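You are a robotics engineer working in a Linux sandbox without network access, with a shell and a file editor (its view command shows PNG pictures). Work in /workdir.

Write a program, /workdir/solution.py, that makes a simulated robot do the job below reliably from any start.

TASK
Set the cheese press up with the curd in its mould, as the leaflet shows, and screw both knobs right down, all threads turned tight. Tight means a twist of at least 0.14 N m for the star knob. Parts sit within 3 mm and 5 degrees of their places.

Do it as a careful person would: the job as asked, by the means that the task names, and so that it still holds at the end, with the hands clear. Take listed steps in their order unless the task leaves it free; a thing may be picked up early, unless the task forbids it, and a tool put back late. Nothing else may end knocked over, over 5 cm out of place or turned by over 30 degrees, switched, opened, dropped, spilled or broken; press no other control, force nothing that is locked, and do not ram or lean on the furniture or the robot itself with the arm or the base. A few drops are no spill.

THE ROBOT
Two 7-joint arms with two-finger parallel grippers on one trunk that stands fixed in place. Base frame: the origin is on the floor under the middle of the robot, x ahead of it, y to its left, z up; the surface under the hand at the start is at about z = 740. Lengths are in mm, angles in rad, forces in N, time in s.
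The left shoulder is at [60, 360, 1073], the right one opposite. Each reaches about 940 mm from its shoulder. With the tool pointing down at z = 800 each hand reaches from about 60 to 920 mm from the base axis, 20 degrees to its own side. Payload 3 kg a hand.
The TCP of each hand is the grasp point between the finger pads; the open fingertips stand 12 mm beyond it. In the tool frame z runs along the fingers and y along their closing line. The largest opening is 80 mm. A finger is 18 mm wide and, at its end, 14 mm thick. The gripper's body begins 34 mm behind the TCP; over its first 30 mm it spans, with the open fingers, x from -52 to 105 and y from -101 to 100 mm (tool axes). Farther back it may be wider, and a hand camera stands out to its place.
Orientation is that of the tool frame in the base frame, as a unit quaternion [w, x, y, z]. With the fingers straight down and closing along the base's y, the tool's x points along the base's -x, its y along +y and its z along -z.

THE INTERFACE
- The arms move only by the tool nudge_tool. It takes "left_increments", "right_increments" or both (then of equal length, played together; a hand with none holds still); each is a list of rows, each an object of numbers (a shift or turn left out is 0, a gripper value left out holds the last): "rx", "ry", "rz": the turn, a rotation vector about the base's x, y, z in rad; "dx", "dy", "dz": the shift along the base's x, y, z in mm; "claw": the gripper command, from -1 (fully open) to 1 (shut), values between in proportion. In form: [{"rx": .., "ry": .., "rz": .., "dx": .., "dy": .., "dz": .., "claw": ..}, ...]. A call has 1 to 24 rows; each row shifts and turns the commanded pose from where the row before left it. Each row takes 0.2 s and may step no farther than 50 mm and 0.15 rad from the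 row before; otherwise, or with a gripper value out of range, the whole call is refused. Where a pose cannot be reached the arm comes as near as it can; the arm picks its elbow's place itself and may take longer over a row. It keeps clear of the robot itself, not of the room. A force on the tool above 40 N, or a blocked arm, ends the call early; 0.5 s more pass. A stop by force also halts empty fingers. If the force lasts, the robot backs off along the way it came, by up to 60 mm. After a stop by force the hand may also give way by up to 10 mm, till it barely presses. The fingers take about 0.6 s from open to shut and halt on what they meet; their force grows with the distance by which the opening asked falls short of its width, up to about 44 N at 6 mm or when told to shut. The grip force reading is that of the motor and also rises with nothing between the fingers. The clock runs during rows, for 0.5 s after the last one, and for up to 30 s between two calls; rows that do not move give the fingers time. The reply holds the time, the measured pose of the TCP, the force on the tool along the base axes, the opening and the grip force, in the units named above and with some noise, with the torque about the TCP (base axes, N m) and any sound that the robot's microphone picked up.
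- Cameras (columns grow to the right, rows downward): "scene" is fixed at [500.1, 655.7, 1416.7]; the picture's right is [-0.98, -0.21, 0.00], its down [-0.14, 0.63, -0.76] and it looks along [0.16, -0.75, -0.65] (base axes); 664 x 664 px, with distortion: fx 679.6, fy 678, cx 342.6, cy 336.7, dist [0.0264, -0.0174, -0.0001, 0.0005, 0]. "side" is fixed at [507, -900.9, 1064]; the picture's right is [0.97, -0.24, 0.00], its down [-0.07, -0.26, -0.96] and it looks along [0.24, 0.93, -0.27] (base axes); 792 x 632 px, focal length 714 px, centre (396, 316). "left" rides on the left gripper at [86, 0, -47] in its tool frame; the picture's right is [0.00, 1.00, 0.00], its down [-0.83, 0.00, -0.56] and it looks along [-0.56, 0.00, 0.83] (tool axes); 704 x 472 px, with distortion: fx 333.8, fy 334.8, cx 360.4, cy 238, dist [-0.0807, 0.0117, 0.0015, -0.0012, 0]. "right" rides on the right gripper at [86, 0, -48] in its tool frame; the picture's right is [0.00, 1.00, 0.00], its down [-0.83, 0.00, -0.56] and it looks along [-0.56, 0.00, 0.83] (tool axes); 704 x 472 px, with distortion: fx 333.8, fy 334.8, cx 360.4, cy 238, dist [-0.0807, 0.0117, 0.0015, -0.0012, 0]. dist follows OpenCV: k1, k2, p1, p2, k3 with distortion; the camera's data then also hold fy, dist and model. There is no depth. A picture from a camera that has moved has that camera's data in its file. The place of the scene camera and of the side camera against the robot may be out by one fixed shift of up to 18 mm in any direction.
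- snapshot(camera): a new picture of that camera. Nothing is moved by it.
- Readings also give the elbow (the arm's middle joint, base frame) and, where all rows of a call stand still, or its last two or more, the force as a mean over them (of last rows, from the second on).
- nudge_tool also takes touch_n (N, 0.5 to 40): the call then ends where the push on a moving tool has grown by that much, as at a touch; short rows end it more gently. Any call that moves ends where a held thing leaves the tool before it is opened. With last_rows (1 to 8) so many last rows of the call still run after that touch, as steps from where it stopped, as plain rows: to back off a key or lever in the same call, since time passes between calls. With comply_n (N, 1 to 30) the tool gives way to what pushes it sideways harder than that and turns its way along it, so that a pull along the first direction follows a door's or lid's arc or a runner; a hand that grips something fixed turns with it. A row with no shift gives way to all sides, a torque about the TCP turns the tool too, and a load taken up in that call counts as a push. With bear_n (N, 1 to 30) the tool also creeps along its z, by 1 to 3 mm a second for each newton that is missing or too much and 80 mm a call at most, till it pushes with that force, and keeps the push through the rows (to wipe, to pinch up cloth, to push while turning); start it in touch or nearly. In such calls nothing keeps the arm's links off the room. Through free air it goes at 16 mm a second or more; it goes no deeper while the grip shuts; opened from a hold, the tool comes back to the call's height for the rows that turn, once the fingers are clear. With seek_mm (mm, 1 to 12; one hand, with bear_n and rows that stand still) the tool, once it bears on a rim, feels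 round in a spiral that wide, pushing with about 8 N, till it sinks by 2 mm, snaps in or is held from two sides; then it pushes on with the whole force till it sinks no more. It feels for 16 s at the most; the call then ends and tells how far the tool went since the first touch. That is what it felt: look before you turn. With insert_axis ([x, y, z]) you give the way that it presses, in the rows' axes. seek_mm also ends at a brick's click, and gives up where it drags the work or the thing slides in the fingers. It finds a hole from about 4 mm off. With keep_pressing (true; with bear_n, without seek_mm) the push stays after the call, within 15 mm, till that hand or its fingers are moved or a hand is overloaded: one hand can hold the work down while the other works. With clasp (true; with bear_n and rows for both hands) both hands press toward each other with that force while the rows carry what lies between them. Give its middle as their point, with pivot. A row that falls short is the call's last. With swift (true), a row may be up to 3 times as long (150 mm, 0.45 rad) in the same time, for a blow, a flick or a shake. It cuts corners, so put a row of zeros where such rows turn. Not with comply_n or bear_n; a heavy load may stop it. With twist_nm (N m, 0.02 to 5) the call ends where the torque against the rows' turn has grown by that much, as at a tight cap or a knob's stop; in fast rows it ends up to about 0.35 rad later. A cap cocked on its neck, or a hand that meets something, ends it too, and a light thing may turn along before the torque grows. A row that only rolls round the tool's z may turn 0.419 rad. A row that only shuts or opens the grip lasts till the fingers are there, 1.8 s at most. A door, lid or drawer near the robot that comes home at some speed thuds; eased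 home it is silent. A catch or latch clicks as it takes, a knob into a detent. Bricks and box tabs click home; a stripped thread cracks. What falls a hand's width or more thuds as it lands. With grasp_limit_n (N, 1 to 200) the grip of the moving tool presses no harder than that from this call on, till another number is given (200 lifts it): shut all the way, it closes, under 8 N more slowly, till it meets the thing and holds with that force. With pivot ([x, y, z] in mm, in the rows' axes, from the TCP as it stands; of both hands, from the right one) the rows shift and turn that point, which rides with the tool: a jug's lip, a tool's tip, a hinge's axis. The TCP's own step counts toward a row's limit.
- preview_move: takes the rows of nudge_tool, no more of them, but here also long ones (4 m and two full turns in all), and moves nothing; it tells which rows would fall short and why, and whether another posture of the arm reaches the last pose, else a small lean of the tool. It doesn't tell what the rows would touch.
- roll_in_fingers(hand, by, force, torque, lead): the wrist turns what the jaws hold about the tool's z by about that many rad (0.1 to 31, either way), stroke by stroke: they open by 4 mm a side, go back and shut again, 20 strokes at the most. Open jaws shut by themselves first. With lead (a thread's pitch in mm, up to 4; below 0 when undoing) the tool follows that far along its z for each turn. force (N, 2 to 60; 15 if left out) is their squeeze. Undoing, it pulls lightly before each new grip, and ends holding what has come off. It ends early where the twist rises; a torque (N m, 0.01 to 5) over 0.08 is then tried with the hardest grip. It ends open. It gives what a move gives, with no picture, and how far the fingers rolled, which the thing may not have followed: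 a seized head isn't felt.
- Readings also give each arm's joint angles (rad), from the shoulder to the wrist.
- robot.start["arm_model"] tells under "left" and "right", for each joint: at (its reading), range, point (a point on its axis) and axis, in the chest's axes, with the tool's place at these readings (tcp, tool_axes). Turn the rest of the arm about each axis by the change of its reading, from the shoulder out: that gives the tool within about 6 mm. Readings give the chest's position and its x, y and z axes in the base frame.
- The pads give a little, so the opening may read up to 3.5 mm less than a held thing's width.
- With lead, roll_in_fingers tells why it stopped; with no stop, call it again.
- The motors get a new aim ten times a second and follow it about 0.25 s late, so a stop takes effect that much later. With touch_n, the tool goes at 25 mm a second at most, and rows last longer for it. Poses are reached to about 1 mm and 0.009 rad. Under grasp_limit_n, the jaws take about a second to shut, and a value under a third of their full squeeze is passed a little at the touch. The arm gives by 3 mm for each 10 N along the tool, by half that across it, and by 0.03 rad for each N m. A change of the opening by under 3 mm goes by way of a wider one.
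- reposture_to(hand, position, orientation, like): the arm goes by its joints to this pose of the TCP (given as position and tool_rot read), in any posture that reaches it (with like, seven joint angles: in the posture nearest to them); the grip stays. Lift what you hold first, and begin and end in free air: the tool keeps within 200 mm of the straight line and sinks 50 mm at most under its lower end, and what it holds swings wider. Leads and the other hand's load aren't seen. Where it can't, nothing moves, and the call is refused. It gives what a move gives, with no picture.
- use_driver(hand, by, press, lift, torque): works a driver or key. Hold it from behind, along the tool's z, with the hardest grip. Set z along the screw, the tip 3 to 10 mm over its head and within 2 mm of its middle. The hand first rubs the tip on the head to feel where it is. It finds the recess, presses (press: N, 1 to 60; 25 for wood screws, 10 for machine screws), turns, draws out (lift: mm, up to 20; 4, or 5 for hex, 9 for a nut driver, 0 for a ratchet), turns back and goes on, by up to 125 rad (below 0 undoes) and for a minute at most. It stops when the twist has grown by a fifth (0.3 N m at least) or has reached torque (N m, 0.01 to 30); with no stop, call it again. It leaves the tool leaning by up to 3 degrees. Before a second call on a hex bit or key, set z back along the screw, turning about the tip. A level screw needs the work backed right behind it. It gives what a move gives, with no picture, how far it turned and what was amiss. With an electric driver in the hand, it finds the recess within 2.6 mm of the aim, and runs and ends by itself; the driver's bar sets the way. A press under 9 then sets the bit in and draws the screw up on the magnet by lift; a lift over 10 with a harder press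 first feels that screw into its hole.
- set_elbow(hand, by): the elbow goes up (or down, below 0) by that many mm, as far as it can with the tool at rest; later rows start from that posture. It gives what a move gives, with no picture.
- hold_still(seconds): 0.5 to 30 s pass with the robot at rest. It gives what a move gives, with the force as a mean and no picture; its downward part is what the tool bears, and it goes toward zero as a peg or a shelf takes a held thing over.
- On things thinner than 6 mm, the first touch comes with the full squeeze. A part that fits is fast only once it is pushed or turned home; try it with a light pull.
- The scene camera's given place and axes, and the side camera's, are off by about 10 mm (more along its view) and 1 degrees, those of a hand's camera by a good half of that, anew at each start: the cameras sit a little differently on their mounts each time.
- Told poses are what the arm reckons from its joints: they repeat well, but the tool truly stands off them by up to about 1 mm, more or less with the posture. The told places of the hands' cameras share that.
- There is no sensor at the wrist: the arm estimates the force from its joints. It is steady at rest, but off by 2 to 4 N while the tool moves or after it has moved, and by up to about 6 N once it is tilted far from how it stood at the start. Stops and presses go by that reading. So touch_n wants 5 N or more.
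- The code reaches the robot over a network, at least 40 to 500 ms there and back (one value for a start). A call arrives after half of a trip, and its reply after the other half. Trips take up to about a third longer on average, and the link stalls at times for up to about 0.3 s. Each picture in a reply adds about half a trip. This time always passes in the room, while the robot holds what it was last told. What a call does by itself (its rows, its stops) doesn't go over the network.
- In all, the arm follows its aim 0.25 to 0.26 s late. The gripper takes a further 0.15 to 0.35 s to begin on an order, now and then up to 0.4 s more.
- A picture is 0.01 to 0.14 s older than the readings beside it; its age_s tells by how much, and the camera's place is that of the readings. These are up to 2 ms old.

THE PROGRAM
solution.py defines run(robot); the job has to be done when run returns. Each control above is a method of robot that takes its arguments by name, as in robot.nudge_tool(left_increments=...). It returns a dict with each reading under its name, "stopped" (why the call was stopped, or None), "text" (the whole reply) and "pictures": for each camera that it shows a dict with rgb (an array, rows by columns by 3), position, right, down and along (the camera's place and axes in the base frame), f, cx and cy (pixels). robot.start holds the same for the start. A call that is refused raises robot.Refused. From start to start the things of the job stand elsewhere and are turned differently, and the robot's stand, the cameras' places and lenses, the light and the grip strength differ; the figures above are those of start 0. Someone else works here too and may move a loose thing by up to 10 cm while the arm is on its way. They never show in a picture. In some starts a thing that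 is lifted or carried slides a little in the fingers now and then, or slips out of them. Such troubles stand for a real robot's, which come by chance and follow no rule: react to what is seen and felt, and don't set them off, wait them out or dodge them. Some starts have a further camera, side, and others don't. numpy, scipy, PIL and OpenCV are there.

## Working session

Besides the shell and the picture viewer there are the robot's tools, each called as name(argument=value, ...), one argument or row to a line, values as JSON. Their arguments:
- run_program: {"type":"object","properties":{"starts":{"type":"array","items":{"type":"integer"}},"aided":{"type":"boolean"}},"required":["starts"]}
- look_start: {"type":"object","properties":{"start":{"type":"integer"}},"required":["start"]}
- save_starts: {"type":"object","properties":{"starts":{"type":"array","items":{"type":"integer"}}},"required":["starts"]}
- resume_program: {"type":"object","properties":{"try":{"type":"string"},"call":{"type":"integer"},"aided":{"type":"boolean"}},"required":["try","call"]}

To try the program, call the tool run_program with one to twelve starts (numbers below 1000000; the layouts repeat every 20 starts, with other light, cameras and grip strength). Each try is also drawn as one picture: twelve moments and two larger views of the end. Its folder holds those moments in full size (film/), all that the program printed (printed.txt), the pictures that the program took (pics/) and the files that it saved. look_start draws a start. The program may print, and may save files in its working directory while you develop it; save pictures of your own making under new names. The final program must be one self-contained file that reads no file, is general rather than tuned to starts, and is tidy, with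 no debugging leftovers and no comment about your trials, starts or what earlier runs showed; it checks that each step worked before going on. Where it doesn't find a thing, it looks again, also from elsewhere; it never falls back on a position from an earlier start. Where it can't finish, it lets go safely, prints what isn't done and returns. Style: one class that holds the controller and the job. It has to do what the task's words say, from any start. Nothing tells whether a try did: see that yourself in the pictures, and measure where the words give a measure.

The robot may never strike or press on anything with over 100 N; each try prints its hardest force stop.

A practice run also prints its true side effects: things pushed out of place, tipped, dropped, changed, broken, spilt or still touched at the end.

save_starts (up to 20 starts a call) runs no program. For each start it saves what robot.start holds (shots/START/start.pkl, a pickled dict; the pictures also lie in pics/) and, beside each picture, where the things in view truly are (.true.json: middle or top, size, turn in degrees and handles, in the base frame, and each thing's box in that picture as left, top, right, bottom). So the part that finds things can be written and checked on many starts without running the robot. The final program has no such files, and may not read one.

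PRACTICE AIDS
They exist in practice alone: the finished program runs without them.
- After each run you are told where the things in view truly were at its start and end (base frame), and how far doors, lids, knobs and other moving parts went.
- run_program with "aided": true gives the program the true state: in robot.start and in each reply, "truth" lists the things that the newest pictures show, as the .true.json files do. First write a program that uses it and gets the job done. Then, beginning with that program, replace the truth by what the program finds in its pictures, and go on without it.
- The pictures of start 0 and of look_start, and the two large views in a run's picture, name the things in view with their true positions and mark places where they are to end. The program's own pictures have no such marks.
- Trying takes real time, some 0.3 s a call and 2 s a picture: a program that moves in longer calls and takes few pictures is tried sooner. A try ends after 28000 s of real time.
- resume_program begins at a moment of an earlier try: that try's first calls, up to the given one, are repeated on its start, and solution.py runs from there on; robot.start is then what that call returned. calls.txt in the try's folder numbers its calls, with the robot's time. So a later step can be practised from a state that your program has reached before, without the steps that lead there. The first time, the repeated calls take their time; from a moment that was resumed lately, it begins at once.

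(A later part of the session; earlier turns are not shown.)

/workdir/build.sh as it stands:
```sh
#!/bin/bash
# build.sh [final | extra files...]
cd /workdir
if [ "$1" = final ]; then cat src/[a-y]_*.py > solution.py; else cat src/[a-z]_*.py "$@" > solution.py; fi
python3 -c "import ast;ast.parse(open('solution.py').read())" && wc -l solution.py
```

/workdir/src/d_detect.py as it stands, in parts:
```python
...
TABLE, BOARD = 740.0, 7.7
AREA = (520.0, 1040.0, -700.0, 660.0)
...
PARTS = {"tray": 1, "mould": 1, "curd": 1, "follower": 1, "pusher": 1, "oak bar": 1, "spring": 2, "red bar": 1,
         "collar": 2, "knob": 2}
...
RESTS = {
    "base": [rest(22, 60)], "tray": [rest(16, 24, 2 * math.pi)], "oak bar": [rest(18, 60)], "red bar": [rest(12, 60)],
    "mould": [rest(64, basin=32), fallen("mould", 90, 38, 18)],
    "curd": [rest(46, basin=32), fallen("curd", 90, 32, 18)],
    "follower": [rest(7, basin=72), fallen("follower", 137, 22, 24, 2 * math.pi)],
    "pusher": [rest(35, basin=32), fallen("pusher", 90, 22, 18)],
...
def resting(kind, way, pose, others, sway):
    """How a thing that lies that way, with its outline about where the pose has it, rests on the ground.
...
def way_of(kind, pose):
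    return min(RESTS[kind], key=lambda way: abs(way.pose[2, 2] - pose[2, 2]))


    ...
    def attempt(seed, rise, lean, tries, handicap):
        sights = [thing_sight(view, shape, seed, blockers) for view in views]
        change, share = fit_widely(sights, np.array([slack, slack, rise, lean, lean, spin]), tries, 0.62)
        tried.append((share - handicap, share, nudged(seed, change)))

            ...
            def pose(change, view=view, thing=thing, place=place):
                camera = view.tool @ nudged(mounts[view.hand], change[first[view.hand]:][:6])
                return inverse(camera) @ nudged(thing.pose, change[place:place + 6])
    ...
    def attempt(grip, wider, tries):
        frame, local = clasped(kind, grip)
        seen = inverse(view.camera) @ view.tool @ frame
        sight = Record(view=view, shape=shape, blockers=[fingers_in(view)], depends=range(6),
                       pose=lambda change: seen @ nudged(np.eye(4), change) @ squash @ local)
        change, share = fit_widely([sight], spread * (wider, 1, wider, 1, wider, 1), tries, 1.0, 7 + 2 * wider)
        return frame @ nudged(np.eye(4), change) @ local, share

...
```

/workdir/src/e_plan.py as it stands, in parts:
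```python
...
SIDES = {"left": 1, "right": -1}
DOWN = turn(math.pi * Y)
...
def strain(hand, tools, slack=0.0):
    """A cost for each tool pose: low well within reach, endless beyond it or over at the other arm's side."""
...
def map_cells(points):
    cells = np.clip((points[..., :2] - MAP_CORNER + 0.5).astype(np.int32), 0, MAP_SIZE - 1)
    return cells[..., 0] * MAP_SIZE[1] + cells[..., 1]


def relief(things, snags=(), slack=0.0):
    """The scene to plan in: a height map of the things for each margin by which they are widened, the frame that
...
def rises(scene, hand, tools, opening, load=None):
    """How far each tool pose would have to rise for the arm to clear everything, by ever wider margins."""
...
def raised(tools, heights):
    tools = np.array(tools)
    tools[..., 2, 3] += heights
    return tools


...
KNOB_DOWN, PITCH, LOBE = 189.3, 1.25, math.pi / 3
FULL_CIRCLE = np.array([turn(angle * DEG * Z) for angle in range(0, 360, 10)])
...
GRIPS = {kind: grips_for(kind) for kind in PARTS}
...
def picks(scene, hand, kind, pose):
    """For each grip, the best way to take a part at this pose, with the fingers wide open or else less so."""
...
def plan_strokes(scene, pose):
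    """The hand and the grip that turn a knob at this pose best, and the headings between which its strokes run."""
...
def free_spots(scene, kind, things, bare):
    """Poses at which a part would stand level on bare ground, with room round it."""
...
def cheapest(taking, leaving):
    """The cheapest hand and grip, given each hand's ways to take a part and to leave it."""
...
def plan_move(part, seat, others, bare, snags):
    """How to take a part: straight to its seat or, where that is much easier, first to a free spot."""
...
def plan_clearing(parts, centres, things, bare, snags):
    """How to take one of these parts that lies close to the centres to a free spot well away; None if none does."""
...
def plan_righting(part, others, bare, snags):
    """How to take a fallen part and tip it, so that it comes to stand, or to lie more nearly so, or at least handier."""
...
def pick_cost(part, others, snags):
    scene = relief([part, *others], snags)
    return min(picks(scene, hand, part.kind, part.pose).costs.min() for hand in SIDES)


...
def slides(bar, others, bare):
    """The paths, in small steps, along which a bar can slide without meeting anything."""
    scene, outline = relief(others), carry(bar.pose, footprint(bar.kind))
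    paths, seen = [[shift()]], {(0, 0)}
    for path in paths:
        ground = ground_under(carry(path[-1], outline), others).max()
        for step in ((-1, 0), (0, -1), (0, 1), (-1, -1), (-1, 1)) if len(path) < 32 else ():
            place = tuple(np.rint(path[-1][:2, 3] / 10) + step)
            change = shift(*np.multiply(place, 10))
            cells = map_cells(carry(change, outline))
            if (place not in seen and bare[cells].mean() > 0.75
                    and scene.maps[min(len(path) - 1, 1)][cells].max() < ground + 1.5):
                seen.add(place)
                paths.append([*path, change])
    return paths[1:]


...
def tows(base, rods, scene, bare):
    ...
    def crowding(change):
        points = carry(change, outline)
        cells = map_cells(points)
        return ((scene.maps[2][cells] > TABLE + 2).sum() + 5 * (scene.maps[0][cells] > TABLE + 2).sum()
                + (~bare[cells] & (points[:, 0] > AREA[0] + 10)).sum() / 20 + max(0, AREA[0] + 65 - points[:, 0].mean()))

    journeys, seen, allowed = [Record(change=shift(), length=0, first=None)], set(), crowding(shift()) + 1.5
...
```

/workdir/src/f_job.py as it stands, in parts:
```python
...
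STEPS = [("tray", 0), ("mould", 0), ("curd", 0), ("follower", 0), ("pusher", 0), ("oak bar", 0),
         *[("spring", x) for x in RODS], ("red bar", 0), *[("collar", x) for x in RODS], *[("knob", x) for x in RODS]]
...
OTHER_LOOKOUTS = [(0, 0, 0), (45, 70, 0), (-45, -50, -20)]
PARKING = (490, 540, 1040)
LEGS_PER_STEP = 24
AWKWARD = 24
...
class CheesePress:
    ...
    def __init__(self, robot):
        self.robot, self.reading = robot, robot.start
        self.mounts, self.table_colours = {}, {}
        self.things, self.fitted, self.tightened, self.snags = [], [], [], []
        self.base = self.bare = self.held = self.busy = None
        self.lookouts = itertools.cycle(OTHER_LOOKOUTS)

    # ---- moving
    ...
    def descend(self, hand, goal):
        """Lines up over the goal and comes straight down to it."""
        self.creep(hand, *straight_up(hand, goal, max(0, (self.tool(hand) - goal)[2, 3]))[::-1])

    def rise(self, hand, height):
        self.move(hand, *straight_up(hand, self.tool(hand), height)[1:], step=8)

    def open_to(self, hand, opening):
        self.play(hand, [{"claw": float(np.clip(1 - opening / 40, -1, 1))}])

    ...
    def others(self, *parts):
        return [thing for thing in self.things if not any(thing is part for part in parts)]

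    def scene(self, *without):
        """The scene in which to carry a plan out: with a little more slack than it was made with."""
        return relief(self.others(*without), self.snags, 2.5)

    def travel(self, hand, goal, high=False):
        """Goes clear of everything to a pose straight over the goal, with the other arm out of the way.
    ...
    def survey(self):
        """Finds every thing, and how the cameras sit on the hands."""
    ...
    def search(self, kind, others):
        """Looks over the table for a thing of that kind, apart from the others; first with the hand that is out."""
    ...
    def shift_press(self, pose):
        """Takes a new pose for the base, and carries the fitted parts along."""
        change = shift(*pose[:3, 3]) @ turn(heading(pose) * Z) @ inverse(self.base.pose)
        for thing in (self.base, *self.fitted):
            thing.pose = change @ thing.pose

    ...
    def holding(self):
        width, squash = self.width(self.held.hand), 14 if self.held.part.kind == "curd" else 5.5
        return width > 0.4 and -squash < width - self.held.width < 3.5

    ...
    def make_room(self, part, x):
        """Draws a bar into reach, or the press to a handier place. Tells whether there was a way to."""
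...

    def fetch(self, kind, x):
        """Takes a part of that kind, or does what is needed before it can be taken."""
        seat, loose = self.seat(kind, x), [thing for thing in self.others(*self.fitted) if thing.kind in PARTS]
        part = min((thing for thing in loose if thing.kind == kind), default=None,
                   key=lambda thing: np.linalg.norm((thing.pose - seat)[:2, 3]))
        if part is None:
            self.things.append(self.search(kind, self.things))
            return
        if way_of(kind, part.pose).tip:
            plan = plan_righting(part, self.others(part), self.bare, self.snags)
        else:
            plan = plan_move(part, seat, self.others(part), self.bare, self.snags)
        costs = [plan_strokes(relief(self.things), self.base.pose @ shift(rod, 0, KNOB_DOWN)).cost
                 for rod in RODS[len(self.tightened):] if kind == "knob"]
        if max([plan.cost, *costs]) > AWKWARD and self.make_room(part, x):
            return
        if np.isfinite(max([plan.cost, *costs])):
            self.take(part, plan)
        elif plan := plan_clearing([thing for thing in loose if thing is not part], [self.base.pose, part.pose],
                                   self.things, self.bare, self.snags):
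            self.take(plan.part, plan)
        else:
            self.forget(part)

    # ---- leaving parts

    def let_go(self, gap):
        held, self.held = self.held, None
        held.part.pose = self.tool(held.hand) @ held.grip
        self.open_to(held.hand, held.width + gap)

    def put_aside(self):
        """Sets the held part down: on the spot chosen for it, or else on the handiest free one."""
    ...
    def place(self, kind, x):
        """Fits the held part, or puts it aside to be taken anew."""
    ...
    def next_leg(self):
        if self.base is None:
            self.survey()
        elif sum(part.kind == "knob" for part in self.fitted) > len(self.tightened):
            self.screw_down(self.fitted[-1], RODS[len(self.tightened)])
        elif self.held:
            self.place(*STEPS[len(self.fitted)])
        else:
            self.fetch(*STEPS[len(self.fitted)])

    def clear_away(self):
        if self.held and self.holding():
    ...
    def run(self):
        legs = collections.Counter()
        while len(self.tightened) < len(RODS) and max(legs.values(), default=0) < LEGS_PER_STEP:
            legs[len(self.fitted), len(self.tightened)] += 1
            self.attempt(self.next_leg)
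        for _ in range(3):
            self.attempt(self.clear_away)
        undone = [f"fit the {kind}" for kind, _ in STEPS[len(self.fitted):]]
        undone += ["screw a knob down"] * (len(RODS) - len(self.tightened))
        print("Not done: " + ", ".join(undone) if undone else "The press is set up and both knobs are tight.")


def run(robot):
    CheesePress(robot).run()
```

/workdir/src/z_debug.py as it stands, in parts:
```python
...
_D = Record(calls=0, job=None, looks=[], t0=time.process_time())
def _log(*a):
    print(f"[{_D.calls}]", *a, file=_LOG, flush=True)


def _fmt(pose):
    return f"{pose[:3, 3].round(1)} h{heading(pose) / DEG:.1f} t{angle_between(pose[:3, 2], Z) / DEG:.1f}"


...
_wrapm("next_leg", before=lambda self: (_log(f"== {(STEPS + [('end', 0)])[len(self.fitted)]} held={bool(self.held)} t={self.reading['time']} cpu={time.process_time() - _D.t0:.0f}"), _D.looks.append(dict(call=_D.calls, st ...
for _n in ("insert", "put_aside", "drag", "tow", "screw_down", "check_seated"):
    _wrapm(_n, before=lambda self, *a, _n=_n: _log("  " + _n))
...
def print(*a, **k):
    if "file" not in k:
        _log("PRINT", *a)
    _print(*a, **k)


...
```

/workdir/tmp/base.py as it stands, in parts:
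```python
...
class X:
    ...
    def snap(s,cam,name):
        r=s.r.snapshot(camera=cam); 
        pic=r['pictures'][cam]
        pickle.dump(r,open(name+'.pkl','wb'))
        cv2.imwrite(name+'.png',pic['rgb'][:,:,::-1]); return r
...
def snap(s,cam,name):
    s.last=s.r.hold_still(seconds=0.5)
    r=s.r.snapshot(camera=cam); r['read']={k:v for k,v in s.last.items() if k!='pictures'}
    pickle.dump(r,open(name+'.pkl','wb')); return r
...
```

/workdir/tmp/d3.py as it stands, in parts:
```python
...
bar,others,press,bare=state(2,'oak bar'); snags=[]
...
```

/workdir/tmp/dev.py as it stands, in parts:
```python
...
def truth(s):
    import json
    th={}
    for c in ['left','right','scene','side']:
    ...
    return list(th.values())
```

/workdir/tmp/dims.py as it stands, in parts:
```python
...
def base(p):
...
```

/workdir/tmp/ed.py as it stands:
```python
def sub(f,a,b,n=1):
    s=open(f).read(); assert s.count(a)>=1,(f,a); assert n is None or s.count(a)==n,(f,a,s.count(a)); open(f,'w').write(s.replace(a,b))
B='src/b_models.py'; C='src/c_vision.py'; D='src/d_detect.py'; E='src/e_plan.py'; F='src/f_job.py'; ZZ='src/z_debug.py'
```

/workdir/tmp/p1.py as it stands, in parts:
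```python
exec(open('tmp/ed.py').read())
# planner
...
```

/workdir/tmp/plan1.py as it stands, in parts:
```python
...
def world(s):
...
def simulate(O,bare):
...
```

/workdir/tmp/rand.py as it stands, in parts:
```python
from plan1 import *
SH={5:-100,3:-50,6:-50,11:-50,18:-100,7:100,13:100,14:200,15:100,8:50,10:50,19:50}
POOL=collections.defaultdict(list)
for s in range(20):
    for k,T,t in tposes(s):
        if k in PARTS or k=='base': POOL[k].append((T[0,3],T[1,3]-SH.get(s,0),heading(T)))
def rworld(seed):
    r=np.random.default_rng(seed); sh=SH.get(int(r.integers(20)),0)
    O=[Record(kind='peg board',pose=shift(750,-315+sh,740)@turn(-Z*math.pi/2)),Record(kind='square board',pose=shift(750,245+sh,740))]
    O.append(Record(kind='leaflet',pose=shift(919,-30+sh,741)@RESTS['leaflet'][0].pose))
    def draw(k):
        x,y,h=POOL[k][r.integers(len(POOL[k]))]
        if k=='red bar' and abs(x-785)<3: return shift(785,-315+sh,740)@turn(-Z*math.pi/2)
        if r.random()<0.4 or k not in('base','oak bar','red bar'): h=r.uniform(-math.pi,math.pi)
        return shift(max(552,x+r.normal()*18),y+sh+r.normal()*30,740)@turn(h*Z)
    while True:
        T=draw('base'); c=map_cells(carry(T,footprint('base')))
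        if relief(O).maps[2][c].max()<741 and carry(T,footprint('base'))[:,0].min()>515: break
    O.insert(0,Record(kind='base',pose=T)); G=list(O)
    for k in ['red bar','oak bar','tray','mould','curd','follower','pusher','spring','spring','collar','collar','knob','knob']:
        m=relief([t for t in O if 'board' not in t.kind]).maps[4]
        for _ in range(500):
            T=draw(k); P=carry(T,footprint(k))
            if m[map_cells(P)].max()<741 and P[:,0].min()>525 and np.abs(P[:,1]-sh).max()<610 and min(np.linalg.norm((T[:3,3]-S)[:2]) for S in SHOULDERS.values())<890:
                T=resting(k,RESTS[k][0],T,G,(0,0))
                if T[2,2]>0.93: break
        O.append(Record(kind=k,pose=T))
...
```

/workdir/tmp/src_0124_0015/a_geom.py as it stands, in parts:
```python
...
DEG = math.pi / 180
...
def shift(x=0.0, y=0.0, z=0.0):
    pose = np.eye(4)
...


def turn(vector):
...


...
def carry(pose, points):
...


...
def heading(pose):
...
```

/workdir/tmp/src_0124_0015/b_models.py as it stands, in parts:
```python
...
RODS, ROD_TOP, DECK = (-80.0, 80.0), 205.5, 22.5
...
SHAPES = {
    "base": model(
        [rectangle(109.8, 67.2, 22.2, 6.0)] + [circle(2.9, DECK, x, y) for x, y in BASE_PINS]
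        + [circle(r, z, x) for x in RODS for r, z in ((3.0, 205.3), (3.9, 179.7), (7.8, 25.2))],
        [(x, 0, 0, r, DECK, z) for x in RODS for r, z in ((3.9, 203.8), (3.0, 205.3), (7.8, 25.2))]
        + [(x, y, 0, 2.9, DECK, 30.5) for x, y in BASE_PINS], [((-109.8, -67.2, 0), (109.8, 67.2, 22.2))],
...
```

```bash
cd /workdir && python3 - <<'EOF'
exec(open('tmp/ed.py').read())
s=open(F).read()
a=s.index('    def fetch(self, kind, x):'); b=s.index('    # ---- leaving parts')
s=s[:a]+'''    def reach_for(self, part, x, plan, cost):
        """Takes a part by this plan or, where the cost is high, does something that lowers it."""
        if cost > AWKWARD and self.make_room(part, x):
            return
        loose = [thing for thing in self.others(part, *self.fitted) if thing.kind in PARTS]
        if np.isfinite(cost):
            self.take(part, plan)
        elif plan := plan_clearing(loose, [self.base.pose, part.pose], self.things, self.bare, self.snags):
            self.take(plan.part, plan)
        else:
            self.forget(part)

    def fetch(self, kind, x):
        """Takes a part of that kind, or does what is needed before it can be taken."""
        seat = self.seat(kind, x)
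        part = min((thing for thing in self.others(*self.fitted) if thing.kind == kind), default=None,
                   key=lambda thing: np.linalg.norm((thing.pose - seat)[:2, 3]))
        if part is None:
            self.things.append(self.search(kind, self.things))
            return
        if way_of(kind, part.pose).tip:
            plan = plan_righting(part, self.others(part), self.bare, self.snags)
        else:
            plan = plan_move(part, seat, self.others(part), self.bare, self.snags)
        costs = [plan_strokes(relief(self.things), self.base.pose @ shift(rod, 0, KNOB_DOWN)).cost
                 for rod in RODS[len(self.tightened):] if kind == "knob"]
        self.reach_for(part, x, plan, max([plan.cost, *costs]))

    def stranded(self):
        """A small part that will be out of reach behind the press once the oak bar is on; None if there is none."""
        fixed = [thing for thing in self.things if thing.kind not in PARTS]
        fixed.append(Record(kind="oak bar", pose=self.seat("oak bar", 0)))
        return next((part for part in self.things if PARTS.get(part.kind) == 2 and pick_cost(part, fixed, ()) == math.inf), None)

    def gather(self, part):
        plan = plan_clearing([part], [self.base.pose, part.pose], self.things, self.bare, self.snags)
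        self.reach_for(part, RODS[0], plan, plan.cost if plan else math.inf)

'''+s[b:]
open(F,'w').write(s)
sub(F,'''            self.place(*STEPS[len(self.fitted)])
        else:
''','''            self.place(*STEPS[len(self.fitted)])
        elif not self.fitted and self.legs[0, 0] < LEGS_PER_STEP / 2 and (part := self.stranded()):
            self.gather(part)
        else:
''')
sub(F,'''        legs = collections.Counter()
        while len(self.tightened) < len(RODS) and max(legs.values(), default=0) < LEGS_PER_STEP:
            legs[len(self.fitted), len(self.tightened)] += 1
''','''        while len(self.tightened) < len(RODS) and max(self.legs.values(), default=0) < LEGS_PER_STEP:
            self.legs[len(self.fitted), len(self.tightened)] += 1
''')
sub(F,"        self.lookouts = itertools.cycle(OTHER_LOOKOUTS)\n","        self.lookouts, self.legs = itertools.cycle(OTHER_LOOKOUTS), collections.Counter()\n")
sub(F,"LEGS_PER_STEP = 24","LEGS_PER_STEP = 30")
sub(ZZ,'"screw_down", "check_seated")','"screw_down", "check_seated", "gather")')
# offline simulation of the real class's planning
open('tmp/sim.py','w').write('''from plan1 import *
class Sim(CheesePress):
    def __init__(s,O,bare):
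        super().__init__(Record(start={},Refused=KeyError)); s.things=list(O); s.bare=bare; s.base=[t for t in O if t.kind=='base'][0]; s.out=[]; s.stuck=False
    def take(s,part,plan):
        g=inverse(part.pose)@plan.tool
        s.out.append(f"{part.kind[:3]}:{plan.hand[0].upper()}{plan.cost:.0f}"+(f"@{plan.spot[0,3]:.0f},{plan.spot[1,3]:.0f}" if plan.spot is not None else ''))
        if plan.spot is not None: part.pose=plan.spot; return
        k,x=STEPS[len(s.fitted)]; part.pose=s.seat(k,x); s.fitted.append(part)
    def screw_down(s,knob,x): s.tightened.append(knob)
    def drag(s,bar,plan):
        s.out.append(f"DRAG{plan.path[-1][:2,3].round()}"); bar.pose=resting(bar.kind,RESTS[bar.kind][0],plan.path[-1]@bar.pose,s.things,(0,0))
    def tow(s,plan):
        s.shift_press(plan.path[-1]@s.base.pose); s.out.append(f"TOW>{s.base.pose[:2,3].round()}{heading(s.base.pose)/DEG:.0f}")
    def forget(s,part):
        s.out.append('STUCK-'+part.kind); s.stuck=True; s.legs[9,9]=999
    def clear_away(s): pass
def sim(O,bare):
    import io
    s=Sim(O,bare)
    with contextlib.redirect_stdout(io.StringIO()): s.run()
    return len(s.tightened)==2,' '.join(o for o in s.out if '@' in o or ':' not in o or int(o.split(':')[1][1:])>9)
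if __name__=='__main__':
  for s in [int(a) for a in sys.argv[1:]]:
    t0=time.time(); ok,o=sim(*world(s)); print(s,'OK' if ok else 'BAD','%.0fs'%(time.time()-t0),o,flush=True)
''')
EOF
export OMP_NUM_THREADS=1; (timeout 570 python3 tmp/sim.py 15 0 1 2 3 4 5 6 7 8 > tmp/o1.txt 2>&1 & timeout 570 python3 tmp/sim.py 9 10 11 12 13 14 16 17 18 19 > tmp/o2.txt 2>&1; wait); cat tmp/o1.txt tmp/o2.txt; cat tmp/rand.py
```

```text
15 OK 25s TOW>[628.  82.]2 TOW>[585.  23.]-27 spr:L12@730,280
0 OK 11s tra:L6@770,260 mou:L6@730,220
1 OK 15s spr:R12 TOW>[669.  41.]173
2 OK 24s DRAG[ -60. -130.] DRAG[-90. -30.]
3 OK 29s tra:L11@630,-80 mou:L4@630,-140 cur:L6@630,-120 oak:R10
4 OK 35s tra:L9@750,280 TOW>[609.  19.]30 pus:R11@710,-140
5 OK 14s 
6 OK 40s mou:L10@570,200 cur:L6@570,-80 TOW>[645. -83.]-136 pus:R10@690,120
7 OK 17s oak:R9@610,0 red:R6@610,-20
8 OK 14s TOW>[613.   9.]50 oak:R12
9 OK 8s tra:L14@570,-120 pus:L6@650,140 spr:R12
10 OK 7s tra:L9@750,320
11 OK 12s spr:R4@670,-420 tra:L9@610,-20 mou:L7@670,-120 cur:L7@570,60
12 OK 9s tra:L10@790,280
13 OK 6s 
14 OK 145s pus:L0@570,360 TOW>[712. 169.]-117 TOW>[757. 136.]-142 TOW>[753. 233.]179 DRAG[-50. -50.] oak:R8@690,80
16 OK 14s tra:L11 mou:L6@570,-80
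17 OK 25s col:R2@730,-460 mou:L9@570,160 TOW>[646. -51.]-42 pus:L13@670,140
18 OK 16s tra:L9@790,180 DRAG[-110. -120.] spr:R11
19 OK 11s DRAG[-60. -50.]
from plan1 import *
SH={5:-100,3:-50,6:-50,11:-50,18:-100,7:100,13:100,14:200,15:100,8:50,10:50,19:50}
POOL=collections.defaultdict(list)
for s in range(20):
    for k,T,t in tposes(s):
        if k in PARTS or k=='base': POOL[k].append((T[0,3],T[1,3]-SH.get(s,0),heading(T)))
def rworld(seed):
    r=np.random.default_rng(seed); sh=SH.get(int(r.integers(20)),0)
    O=[Record(kind='peg board',pose=shift(750,-315+sh,740)@turn(-Z*math.pi/2)),Record(kind='square board',pose=shift(750,245+sh,740))]
    O.append(Record(kind='leaflet',pose=shift(919,-30+sh,741)@RESTS['leaflet'][0].pose))
    def draw(k):
        x,y,h=POOL[k][r.integers(len(POOL[k]))]
        if k=='red bar' and abs(x-785)<3: return shift(785,-315+sh,740)@turn(-Z*math.pi/2)
        if r.random()<0.4 or k not in('base','oak bar','red bar'): h=r.uniform(-math.pi,math.pi)
        return shift(max(552,x+r.normal()*18),y+sh+r.normal()*30,740)@turn(h*Z)
    while True:
        T=draw('base'); c=map_cells(carry(T,footprint('base')))
        if relief(O).maps[2][c].max()<741 and carry(T,footprint('base'))[:,0].min()>515: break
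    O.insert(0,Record(kind='base',pose=T)); G=list(O)
    for k in ['red bar','oak bar','tray','mould','curd','follower','pusher','spring','spring','collar','collar','knob','knob']:
        m=relief([t for t in O if 'board' not in t.kind]).maps[4]
        for _ in range(500):
            T=draw(k); P=carry(T,footprint(k))
            if m[map_cells(P)].max()<741 and P[:,0].min()>525 and np.abs(P[:,1]-sh).max()<610 and min(np.linalg.norm((T[:3,3]-S)[:2]) for S in SHOULDERS.values())<890:
                T=resting(k,RESTS[k][0],T,G,(0,0))
                if T[2,2]>0.93: break
        O.append(Record(kind=k,pose=T))
    bare=np.ones(MAP_SIZE,bool); bare[:520-380]=0; bare[:805-380,800+405+sh:]=0; bare[:,:800-620+sh]=0; bare[:,800+620+sh:]=0; bare[1040-380:]=0
    return O,bare.ravel()
if __name__=='__main__':
  for s in range(int(sys.argv[1]),int(sys.argv[2])):
    t0=time.time()
    try: ok,o=simulate(*rworld(s))
    except Exception as e:
        import traceback; ok,o=False,traceback.format_exc()[-600:]
    print(s,'OK ' if ok else 'BAD','%.0fs'%(time.time()-t0),o,flush=True)
```

```bash
cd /workdir && cp src/e_plan.py tmp/e_plan_overhang.py && python3 - <<'EOF'
exec(open('tmp/ed.py').read())
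sub(E,'''        points = carry(change, outline)
        cells = map_cells(points)
        return ((scene.maps[2][cells] > TABLE + 2).sum() + 5 * (scene.maps[0][cells] > TABLE + 2).sum()
                + (~bare[cells] & (points[:, 0] > AREA[0] + 10)).sum() / 20 + max(0, AREA[0] + 65 - points[:, 0].mean()))
''','''        cells = map_cells(carry(change, outline))
        return ((scene.maps[2][cells] > TABLE + 2).sum() + 5 * (scene.maps[0][cells] > TABLE + 2).sum()
                + (~bare[cells]).sum() / 20)
''')
s=open('tmp/rand.py').read().replace("from plan1 import *","from sim import *").replace("simulate(*rworld","sim(*rworld")
open('tmp/rand.py','w').write(s)
EOF
export OMP_NUM_THREADS=1; (timeout 570 python3 tmp/sim.py 15 8 > tmp/o1.txt 2>&1 & timeout 570 python3 tmp/sim.py 14 > tmp/o2.txt 2>&1; wait); cat tmp/o1.txt tmp/o2.txt
```

```text
15 OK 29s kno:R2@670,-200 TOW>[648.  13.]-22 spr:L12@730,280
8 OK 10s TOW>[606.   8.]48 oak:R11
14 OK 54s pus:L0@570,360 TOW>[712. 169.]-117 TOW>[757. 136.]-142 TOW>[753. 233.]179 DRAG[-50. -50.] oak:R8@690,80
```

```bash
cd /workdir && cat > tmp/e9.py <<'EOF'


def _lay(job, part, rng):
    scene = relief(job.things, job.snags)
    taking = {hand: picks(scene, hand, part.kind, part.pose) for hand in SIDES}
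    leans = np.arcsin(GRIPS[part.kind].poses[:, 2, 0]) / DEG
    plan = cheapest(taking, {hand: Record(costs=np.where(leans < -15, 0, 20)) for hand in SIDES})
    if plan.cost > 16:
        _log("NOLAY", part.kind)
        return False
    for _ in range(2):
        if not job.held:
            job.take(part, plan)
    if not job.held:
        return False
    hand = plan.hand
    spots = [s for s in free_spots(job.scene(part), "tray", job.others(part), job.bare) if s[0, 3] > 640 and s[1, 3] * SIDES[hand] > 0]
    spot = spots[rng.integers(len(spots))] if spots else part.pose
    tools = shift(*spot[:2, 3], TABLE + 120) @ FULL_CIRCLE @ turn(54 * DEG * Y) @ DOWN
    costs = strain(hand, tools) + strain(hand, raised(tools, -70))
    goal = tools[np.argmin(costs + rng.uniform(0, 3, 36))]
    job.travel(hand, goal)
    need = rises(job.scene(part), hand, goal[None], 80, carry(job.held.grip, SHAPES[part.kind].skin[::9]))[2, 0]
    job.descend(hand, raised(goal, need + (5 if part.kind in ("curd", "mould") else 25)))
    job.open_to(hand, 80)
    _log("LAID", part.kind, spot[:2, 3], "need", need)
    job.held = None
    job.things = job.others(part)
    job.rise(hand, 60)
    return True


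def _right(job, kind):
    part = None
    for _ in range(14):
        if job.held:
            if job.holding():
                job.attempt(job.put_aside)
            else:
                job.let_go(7)
                job.things = job.others(part)
        elif part is None or not any(part is t for t in job.things):
            try:
                part = job.search(kind, job.things)
                job.things.append(part)
                _log("FOUND", kind, _fmt(part.pose), _D.truth.get(kind.split()[0]))
            except RuntimeError as e:
                _log("NOTFOUND", e)
                if _ > 2:
                    return
        elif way_of(kind, part.pose).tip:
            plan = plan_righting(part, job.others(part), job.bare, job.snags)
            if not np.isfinite(plan.cost):
                return
            job.attempt(lambda: job.take(part, plan))
        else:
            _log("UPRIGHT", kind)
            return


def _main(job):
    seed = int(job.reading["left_position"][0] * 10)
    rng = np.random.default_rng(seed)
    job.survey()
    snap, _D.truth = job.robot.snapshot, {}

    def snapshot(**k):
        r = snap(**k)
        for key in ("spring", "knob", "pusher", "mould", "curd", "follower", "collar"):
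            found = [(t["centre"], t.get("tilt")) for t in r.get("truth", []) if key in t["name"]]
            if found:
                _D.truth[key] = found
        return r
    job.robot.snapshot = snapshot
    kinds = ["spring", "knob", "pusher", "knob", ["curd", "mould", "follower"][seed % 3], "spring"]
    done = []
    for kind in kinds:
        part = next((t for t in job.things if t.kind == kind and not any(t is d for d in done)), None)
        try:
            if part and _lay(job, part, rng):
                _right(job, kind)
                done.append(job.things[-1])
            else:
                done.append(part)
        except RuntimeError as e:
            _log("TROUBLE", e)
            if job.held:
                job.attempt(job.put_aside)
EOF
./build.sh tmp/e9.py && grep -n "^NAME" tmp/fing.py | cut -c1-500
```

```text
2229 solution.py
3:NAME={'cheese press base':'base','whey tray':'tray','cheese mould':'mould','fresh curd':'curd','cheese follower':'follower','pusher block':'pusher','oak pressure bar':'oak bar','press spring':'spring','red cross bar':'red bar','brass collar':'collar','star knob':'knob','cheese mould board':'square board','press spring board':'peg board'}
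```

run_program(
  starts=[60,61,62,69],
  aided=true,
)

```text
start 60: the program ran to its end; ended at 1619 s after 635 calls; force stops 0; side effects: none; picture: runs/017_start60/film.png
truly, at the start (base frame, mm): cheese press base middle [603.0, -19.0, 843.0], turned 90.0 degrees; whey tray middle [799.0, 290.0, 757.0], turned -92.0 degrees; cheese mould middle [858.0, 148.0, 780.0], turned 25.0 degrees; fresh curd middle [676.0, 321.0, 772.0], turned -92.0 degrees; cheese follower middle [568.0, 177.0, 754.0], turned -90.0 degrees; pusher block middle [797.0, 57.0, 757.0], turned -50.0 degrees; oak pressure bar middle [922.0, -325.0, 755.0], turned -175.0 degrees; red cross bar middle [785.0, -315.0, 754.0], turned -90.0 degrees; press spring middle [836.0, -440.0, 755.0], turned -116.0 degrees; brass collar middle [672.0, -203.0, 752.0], turned -93.0 degrees; press spring middle [565.0, -230.0, 755.0], turned 175.0 degrees; brass collar middle [718.0, -263.0, 752.0], turned 156.0 degrees; star knob middle [570.0, -176.0, 749.0], turned -163.0 degrees; star knob middle [611.0, -274.0, 750.0], turned 174.0 degrees; cheese mould board middle [749.0, 237.0, 744.0], turned -92.0 degrees; press spring board middle [750.0, -315.0, 750.0], turned -90.0 degrees
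truly, at the end (base frame, mm): cheese press base middle [603.0, -19.0, 843.0], turned 90.0 degrees; whey tray middle [799.0, 290.0, 757.0], turned -92.0 degrees; cheese mould middle [858.0, 148.0, 780.0], turned 25.0 degrees; fresh curd middle [676.0, 321.0, 772.0], turned -92.0 degrees; cheese follower middle [563.0, 258.0, 754.0], turned -88.0 degrees; pusher block middle [751.0, 81.0, 757.0], turned -125.0 degrees; oak pressure bar middle [922.0, -325.0, 755.0], turned -175.0 degrees; red cross bar middle [785.0, -316.0, 754.0], turned -90.0 degrees; press spring middle [577.0, -541.0, 755.0], turned -147.0 degrees; brass collar middle [672.0, -204.0, 752.0], turned -93.0 degrees; press spring middle [712.0, 186.0, 763.0], turned 99.0 degrees; brass collar middle [718.0, -264.0, 752.0], turned 157.0 degrees; star knob middle [726.0, -530.0, 757.0], turned -1.0 degrees; star knob middle [688.0, -549.0, 757.0], turned -11.0 degrees; cheese mould board middle [749.0, 237.0, 744.0], turned -92.0 degrees; orange t-shirt middle [671.0, 511.0, 751.0], its own corners (two of the hem, then the upper outer ends) [[790.0, 535.0, 753.0], [788.0, 469.0, 749.0], [702.0, 441.0, 749.0], [703.0, 584.0, 751.0]], the middle of its top edge [796.0, 514.0, 748.0], 27% lying open
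Setback: the right hand did not get through: stopped in row 10 (right hand): the force on the tool changed by as much as was asked; the commanded pose now lies on the row's line, as far along as the tool got

start 61: the program ran to its end; ended at 788 s after 388 calls; force stops 0; side effects: none; picture: runs/017_start61/film.png
truly, at the start (base frame, mm): cheese press base middle [783.0, 14.0, 843.0], turned -179.0 degrees; whey tray middle [771.0, 318.0, 757.0], turned -45.0 degrees; cheese mould middle [815.0, 181.0, 780.0], turned -93.0 degrees; fresh curd middle [571.0, 251.0, 764.0], turned 115.0 degrees; cheese follower middle [578.0, -47.0, 754.0], turned 118.0 degrees; pusher block middle [689.0, -111.0, 757.0], turned 110.0 degrees; oak pressure bar middle [850.0, -315.0, 757.0], turned -90.0 degrees; red cross bar middle [785.0, -315.0, 754.0], turned -90.0 degrees; press spring middle [645.0, -22.0, 755.0], turned -15.0 degrees; brass collar middle [928.0, -303.0, 744.0], turned 11.0 degrees; press spring middle [716.0, -344.0, 763.0], turned 10.0 degrees; brass collar middle [669.0, -398.0, 752.0], turned -95.0 degrees; star knob middle [594.0, -146.0, 749.0], turned -174.0 degrees; star knob middle [576.0, -319.0, 749.0], turned -135.0 degrees; cheese mould board middle [753.0, 254.0, 744.0], turned -93.0 degrees; press spring board middle [750.0, -315.0, 750.0], turned -90.0 degrees
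truly, at the end (base frame, mm): cheese press base middle [783.0, 14.0, 843.0], turned -179.0 degrees; whey tray middle [771.0, 318.0, 757.0], turned -45.0 degrees; cheese mould middle [815.0, 181.0, 780.0], turned -93.0 degrees; fresh curd middle [569.0, 239.0, 764.0], turned 114.0 degrees; cheese follower middle [578.0, -47.0, 754.0], turned 118.0 degrees; pusher block middle [639.0, -139.0, 757.0], turned -92.0 degrees; oak pressure bar middle [850.0, -315.0, 757.0], turned -90.0 degrees; red cross bar middle [785.0, -315.0, 754.0], turned -90.0 degrees; press spring middle [649.0, -14.0, 748.0], turned 148.0 degrees; brass collar middle [928.0, -303.0, 744.0], turned 11.0 degrees; press spring middle [749.0, -543.0, 755.0], turned 130.0 degrees; brass collar middle [669.0, -398.0, 752.0], turned -95.0 degrees; star knob middle [672.0, 178.0, 757.0], turned -100.0 degrees; star knob middle [639.0, -554.0, 758.0], turned 1.0 degrees; orange t-shirt middle [670.0, 511.0, 751.0], its own corners (two of the hem, then the upper outer ends) [[790.0, 535.0, 753.0], [788.0, 470.0, 749.0], [702.0, 441.0, 749.0], [703.0, 584.0, 751.0]], the middle of its top edge [795.0, 514.0, 748.0], 27% lying open; cheese mould board middle [753.0, 254.0, 744.0], turned -93.0 degrees

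start 62: the program ran to its end; ended at 932 s after 431 calls; force stops 0; side effects: none; picture: runs/017_start62/film.png
truly, at the start (base frame, mm): cheese press base middle [761.0, 24.0, 843.0], turned 0.0 degrees; whey tray middle [868.0, 340.0, 757.0], turned 172.0 degrees; cheese mould middle [801.0, 183.0, 780.0], turned 150.0 degrees; fresh curd middle [682.0, 343.0, 772.0], turned -87.0 degrees; cheese follower middle [673.0, 183.0, 762.0], turned 14.0 degrees; pusher block middle [624.0, -161.0, 757.0], turned 148.0 degrees; oak pressure bar middle [947.0, -379.0, 749.0], turned -115.0 degrees; red cross bar middle [785.0, -315.0, 754.0], turned -90.0 degrees; press spring middle [816.0, -110.0, 755.0], turned 129.0 degrees; brass collar middle [605.0, -40.0, 744.0], turned -111.0 degrees; press spring middle [605.0, -81.0, 755.0], turned 8.0 degrees; brass collar middle [777.0, -139.0, 744.0], turned 169.0 degrees; star knob middle [565.0, -255.0, 749.0], turned 144.0 degrees; star knob middle [650.0, -396.0, 757.0], turned -27.0 degrees; cheese mould board middle [761.0, 264.0, 744.0], turned -87.0 degrees; press spring board middle [750.0, -315.0, 750.0], turned -90.0 degrees
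truly, at the end (base frame, mm): cheese press base middle [761.0, 24.0, 843.0], turned 0.0 degrees; whey tray middle [868.0, 340.0, 757.0], turned 172.0 degrees; cheese mould middle [790.0, 183.0, 780.0], turned 69.0 degrees; fresh curd middle [682.0, 343.0, 772.0], turned -87.0 degrees; cheese follower middle [673.0, 183.0, 762.0], turned 14.0 degrees; pusher block middle [718.0, -85.0, 757.0], turned -18.0 degrees; oak pressure bar middle [947.0, -379.0, 749.0], turned -115.0 degrees; red cross bar middle [785.0, -315.0, 754.0], turned -90.0 degrees; press spring middle [642.0, -523.0, 748.0], turned 130.0 degrees; brass collar middle [605.0, -40.0, 744.0], turned -111.0 degrees; press spring middle [577.0, -119.0, 748.0], turned -35.0 degrees; brass collar middle [777.0, -139.0, 744.0], turned 169.0 degrees; star knob middle [564.0, -258.0, 758.0], turned -30.0 degrees; star knob middle [791.0, -558.0, 758.0], turned 150.0 degrees; press spring board middle [750.0, -315.0, 750.0], turned -90.0 degrees; orange t-shirt middle [670.0, 511.0, 751.0], its own corners (two of the hem, then the upper outer ends) [[790.0, 535.0, 753.0], [788.0, 470.0, 749.0], [702.0, 441.0, 749.0], [703.0, 584.0, 751.0]], the middle of its top edge [795.0, 514.0, 748.0], 27% lying open

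start 69: the program ran to its end; ended at 904 s after 481 calls; force stops 0; side effects: none; picture: runs/017_start69/film.png
truly, at the start (base frame, mm): cheese press base middle [696.0, -60.0, 843.0], turned -74.0 degrees; whey tray middle [888.0, 329.0, 755.0], turned -167.0 degrees; cheese mould middle [797.0, 188.0, 780.0], turned 121.0 degrees; fresh curd middle [675.0, 327.0, 772.0], turned -90.0 degrees; cheese follower middle [572.0, 134.0, 754.0], turned -84.0 degrees; pusher block middle [792.0, 103.0, 762.0], turned 115.0 degrees; oak pressure bar middle [831.0, -206.0, 757.0], turned 90.0 degrees; red cross bar middle [785.0, -315.0, 754.0], turned -90.0 degrees; press spring middle [882.0, -181.0, 755.0], turned 58.0 degrees; brass collar middle [819.0, -472.0, 744.0], turned -111.0 degrees; press spring middle [751.0, -324.0, 763.0], turned 78.0 degrees; brass collar middle [565.0, -292.0, 744.0], turned 24.0 degrees; star knob middle [634.0, -302.0, 757.0], turned -69.0 degrees; star knob middle [605.0, -375.0, 750.0], turned -120.0 degrees; cheese mould board middle [750.0, 245.0, 744.0], turned -90.0 degrees
truly, at the end (base frame, mm): cheese press base middle [696.0, -60.0, 843.0], turned -74.0 degrees; whey tray middle [888.0, 329.0, 755.0], turned -167.0 degrees; cheese mould middle [751.0, 182.0, 780.0], turned 104.0 degrees; fresh curd middle [675.0, 327.0, 772.0], turned -90.0 degrees; cheese follower middle [572.0, 134.0, 754.0], turned -84.0 degrees; pusher block middle [662.0, 198.0, 766.0], turned 167.0 degrees; oak pressure bar middle [831.0, -206.0, 757.0], turned 90.0 degrees; red cross bar middle [785.0, -315.0, 754.0], turned -90.0 degrees; press spring middle [882.0, -181.0, 755.0], turned 58.0 degrees; brass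 collar middle [819.0, -472.0, 744.0], turned -111.0 degrees; press spring middle [749.0, -565.0, 755.0], turned 128.0 degrees; brass collar middle [565.0, -292.0, 744.0], turned 24.0 degrees; star knob middle [663.0, -493.0, 749.0], turned 123.0 degrees; star knob middle [559.0, -338.0, 749.0], turned -110.0 degrees; cheese mould board middle [750.0, 245.0, 744.0], turned -90.0 degrees; cheese press leaflet middle [1016.0, -18.0, 873.0], turned -93.0 degrees
```

```bash
cd /workdir; for s in 60 61 62 69; do echo "--- $s"; grep -h "LAID\|FOUND\|UPRIGHT\|NOLAY\|TROUBLE\|PRINT\|plan_righting\|  ! " runs/017_start$s/log.txt | cut -c1-190; done
```

```text
--- 60
[59]   ! nudge_tool None ['heard: thud'] [710.6, 199.7, 913.0] F [-2.6, -0.5, 1.4] w 79.9
[59] LAID spring [710. 200.] need 27.724225864775008
[86] FOUND spring [712.6 197.9 755. ] h90.2 t90.0 [([836.0, -440.0, 755.0], 0), ([712.0, 213.0, 756.0], 90)]
[86]     plan_righting spring [712.6 197.9 755. ] h90.2 t90.0 cost 46.8 left lean 8 spot [710.  200.  747.7] h0.0 t0.0 stance [  0.  -15.    7.8] h-179.9 t90.0
[135] FOUND spring [705.9 186.2 755. ] h-109.4 t90.1 [([836.0, -440.0, 755.0], 0), ([711.0, 200.0, 756.0], 90)]
[135]     plan_righting spring [705.9 186.2 755. ] h-109.4 t90.1 cost 17.3 left lean -16 spot [710.  180.  747.7] h0.0 t0.0 stance [-1.7 -4.8  0.8] h70.7 t20.0
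[158]   ! nudge_tool stopped in row 8 (left hand): the force on the tool changed by as much as was asked; the commanded pose now lies on the row's line, as far along as the tool got [] [711.
[186] FOUND spring [711.8 186.  747.7] h0.0 t0.1 [([836.0, -440.0, 755.0], 0), ([712.0, 186.0, 763.0], 0)]
[186] UPRIGHT spring
[208] LAID knob [ 730. -540.] need -96.85473823547363
[251] NOTFOUND the knob is nowhere to be seen
[302] NOTFOUND the knob is nowhere to be seen
[345] NOTFOUND the knob is nowhere to be seen
[396] FOUND knob [ 941.2 -212.8  746.4] h41.0 t45.4 [([731.0, -530.0, 758.0], 90), ([611.0, -274.0, 750.0], 7)]
[396]     plan_righting knob [ 941.2 -212.8  746.4] h41.0 t45.4 cost inf 
[418] LAID pusher [750.  20.] need -77.65163803100586
[443] FOUND pusher [751.   81.2 740.1] h-0.0 t0.0 [([751.0, 81.0, 757.0], 180)]
[443] UPRIGHT pusher
[466] LAID knob [ 710. -560.] need -96.85473823547363
[521] FOUND knob [936.4 -28.8 776. ] h-76.6 t115.4 [([726.0, -530.0, 757.0], 90), ([702.0, -554.0, 758.0], 90)]
[521]     plan_righting knob [936.4 -28.8 776. ] h-76.6 t115.4 cost inf 
[530] TROUBLE the follower is not where it was
[550] LAID spring [ 710. -560.] need -96.85473823547363
[576] FOUND spring [ 709.6 -591.7  748.3] h-19.3 t89.7 [([725.0, -596.0, 748.0], 90), ([712.0, 186.0, 763.0], 0), ([750.0, -316.0, 750.0], 0)]
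[576]     plan_righting spring [ 709.6 -591.7  748.3] h-19.3 t89.7 cost 13.1 right lean -16 spot [ 710. -560.  740.] h0.0 t0.0 stance [-4.8  1.7  0.8] h-19.2 t20.0
[596]   ! nudge_tool stopped in row 10 (right hand): the force on the tool changed by as much as was asked; the commanded pose now lies on the row's line, as far along as the tool got [] [71
[596] PRINT Setback: the right hand did not get through: stopped in row 10 (right hand): the force on the tool changed by as much as was asked; the commanded pose now lies on the row's line,
[602]   ! nudge_tool stopped in row 7 (right hand): the force on the tool changed by as much as was asked; the commanded pose now lies on the row's line, as far along as the tool got [] [574
[635] FOUND spring [ 576.2 -542.1  739.8] h-0.0 t0.0 [([577.0, -541.0, 755.0], 0), ([712.0, 186.0, 763.0], 0)]
[635] UPRIGHT spring
--- 61
[56] LAID spring [ 750. -540.] need -96.85473823547363
[82] FOUND spring [ 751.1 -547.3  747.6] h86.6 t90.0 [([645.0, -22.0, 755.0], 0), ([750.0, -531.0, 748.0], 90), ([750.0, -315.0, 750.0], 0)]
[82]     plan_righting spring [ 751.1 -547.3  747.6] h86.6 t90.0 cost 10.0 right lean -24 spot [ 750. -540.  740.] h0.0 t0.0 stance [-0.2 -3.6 29.1] h-93.5 t166.0
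[104]   ! nudge_tool stopped in row 8 (right hand): the force on the tool changed by as much as was asked; the commanded pose now lies on the row's line, as far along as the tool got [] [749
[133] FOUND spring [ 749.8 -543.7  741.5] h-0.0 t0.0 [([645.0, -22.0, 755.0], 0), ([749.0, -543.0, 755.0], 0), ([750.0, -315.0, 750.0], 0)]
[133] UPRIGHT spring
[154] LAID knob [690. 200.] need -37.50234317779541
[180] FOUND knob [671.6 178.2 748.1] h-9.4 t0.0 [([672.0, 178.0, 757.0], 0), ([576.0, -319.0, 749.0], 0)]
[180] UPRIGHT knob
[199] LAID pusher [ 689.02 -111.46] need -81.32863712310791
[229] FOUND pusher [ 640.1 -138.5  740.6] h0.0 t0.2 [([639.0, -139.0, 757.0], 180)]
[229] UPRIGHT pusher
[251] LAID knob [ 650. -560.] need -96.85473823547363
[306] FOUND knob [ 961.6 -162.   757.8] h11.0 t90.2 [([672.0, 178.0, 757.0], 0), ([649.0, -557.0, 758.0], 90)]
[306]     plan_righting knob [ 961.6 -162.   757.8] h11.0 t90.2 cost inf 
[327]   ! nudge_tool stopped in row 10 (right hand): the force on the tool changed by as much as was asked; the commanded pose now lies on the row's line, as far along as the tool got [] [65
[327] TROUBLE the right hand did not get through: stopped in row 10 (right hand): the force on the tool changed by as much as was asked; the commanded pose now lies on the row's line, as far
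[334]   ! nudge_tool stopped in row 8 (right hand): the force on the tool changed by as much as was asked; the commanded pose now lies on the row's line, as far along as the tool got [] [570
[359] LAID spring [644.27 -22.54] need -77.78286170959473
[388] FOUND spring [641.9 -26.6 748. ] h58.6 t89.9 [([649.0, -14.0, 748.0], 90), ([749.0, -543.0, 755.0], 0)]
[388]     plan_righting spring [641.9 -26.6 748. ] h58.6 t89.9 cost inf 
--- 62
[59]   ! nudge_tool None ['heard: thud'] [604.2, -81.8, 952.0] F [-5.4, 4.3, -4.1] w 80.2
[59] LAID spring [603.97 -81.26] need 67.06499671936035
[88] FOUND spring [ 567.8 -131.6  747.9] h-125.0 t90.0 [([816.0, -110.0, 755.0], 0), ([577.0, -119.0, 748.0], 90), ([750.0, -315.0, 750.0], 0)]
[88]     plan_righting spring [ 567.8 -131.6  747.9] h-125.0 t90.0 cost 12.0 left lean 48 spot [ 610. -100.  740.] h0.0 t0.0 stance [-2.1 -3.  29.1] h-124.9 t166.0
[100]     plan_righting spring [ 569.2 -130.4  742.6] h-123.5 t90.1 cost inf 
[119] LAID knob [ 565.36 -255.84] need -74.40678596496582
[170] FOUND knob [ 938.3 -144.1  757.3] h-55.3 t125.6 [([564.0, -258.0, 758.0], 90), ([650.0, -396.0, 757.0], 0)]
[170]     plan_righting knob [ 938.3 -144.1  757.3] h-55.3 t125.6 cost inf 
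[192] LAID pusher [ 623.36 -161.53] need 8.555366516113281
[220] FOUND pusher [718.  -85.6 740.2] h0.0 t0.1 [([718.0, -85.0, 757.0], 0)]
[220] UPRIGHT pusher
[240] LAID knob [ 790. -560.] need -96.85473823547363
[292] FOUND knob [915.7  21.7 756.6] h58.4 t52.2 [([564.0, -258.0, 758.0], 90), ([791.0, -558.0, 758.0], 90)]
[292]     plan_righting knob [915.7  21.7 756.6] h58.4 t52.2 cost inf 
[310] LAID mould [790. 220.] need -66.8493881225586
[336] FOUND mould [792.1 173.7 780.6] h-101.1 t90.2 [([798.0, 206.0, 780.0], 90), ([761.0, 264.0, 744.0], 0)]
[336]     plan_righting mould [792.1 173.7 780.6] h-101.1 t90.2 cost 8.1 left lean 40 spot [790.  180.  747.7] h0.0 t0.0 stance [-1.2 -6.1  6.2] h78.9 t11.2
[384] FOUND mould [790.2 182.7 748.7] h0.0 t0.2 [([790.0, 183.0, 780.0], 0), ([761.0, 264.0, 744.0], 0)]
[384] UPRIGHT mould
[405] LAID spring [ 650. -520.] need -96.85473823547363
[431] FOUND spring [ 578.7 -124.2  740.1] h0.0 t0.2 [([642.0, -523.0, 748.0], 90), ([577.0, -119.0, 748.0], 90), ([750.0, -315.0, 750.0], 0)]
[431] UPRIGHT spring
--- 69
[57] LAID spring [ 750. -560.] need -96.85473823547363
[82] FOUND spring [ 749.3 -565.   747.1] h-106.0 t90.2 [([882.0, -181.0, 755.0], 0), ([753.0, -551.0, 748.0], 90), ([750.0, -315.0, 750.0], 0)]
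[82]     plan_righting spring [ 749.3 -565.   747.1] h-106.0 t90.2 cost 10.3 right lean -24 spot [ 750. -560.  740.] h0.0 t0.0 stance [-1.  -3.5 29.1] h-106.0 t166.0
[104]   ! nudge_tool stopped in row 8 (right hand): the force on the tool changed by as much as was asked; the commanded pose now lies on the row's line, as far along as the tool got [] [748
[132] FOUND spring [ 748.6 -565.   740.4] h-0.0 t0.1 [([882.0, -181.0, 755.0], 0), ([749.0, -565.0, 755.0], 0), ([750.0, -315.0, 750.0], 0)]
[132] UPRIGHT spring
[141] TROUBLE the knob is not where it was
[162]   ! nudge_tool None ['heard: thud'] [689.5, 199.9, 902.2] F [-0.6, 0.7, 5.1] w 79.7
[162] LAID pusher [690. 200.] need 17.450340270996094
[208] NOTFOUND the pusher is nowhere to be seen
[250] NOTFOUND the pusher is nowhere to be seen
[294] NOTFOUND the pusher is nowhere to be seen
[337] NOTFOUND the pusher is nowhere to be seen
[358] LAID knob [ 670. -520.] need -81.70400333404541
[384] FOUND knob [ 663.3 -492.7  740.1] h32.8 t0.1 [([663.0, -493.0, 749.0], 0), ([559.0, -338.0, 749.0], 0)]
[384] UPRIGHT knob
[405] LAID mould [750. 220.] need -54.13753604888916
[431] FOUND mould [753.9 174.1 780.4] h-105.2 t90.1 [([762.0, 206.0, 780.0], 90), ([750.0, 245.0, 744.0], 0)]
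[431]     plan_righting mould [753.9 174.1 780.4] h-105.2 t90.1 cost 7.0 left lean 40 spot [750.  180.  747.7] h0.0 t0.0 stance [-1.6 -6.  69. ] h-105.2 t168.8
[481] FOUND mould [751.3 181.3 748.2] h0.0 t0.2 [([751.0, 182.0, 780.0], 180), ([750.0, 245.0, 744.0], 0)]
[481] UPRIGHT mould
[481] NOLAY spring
```

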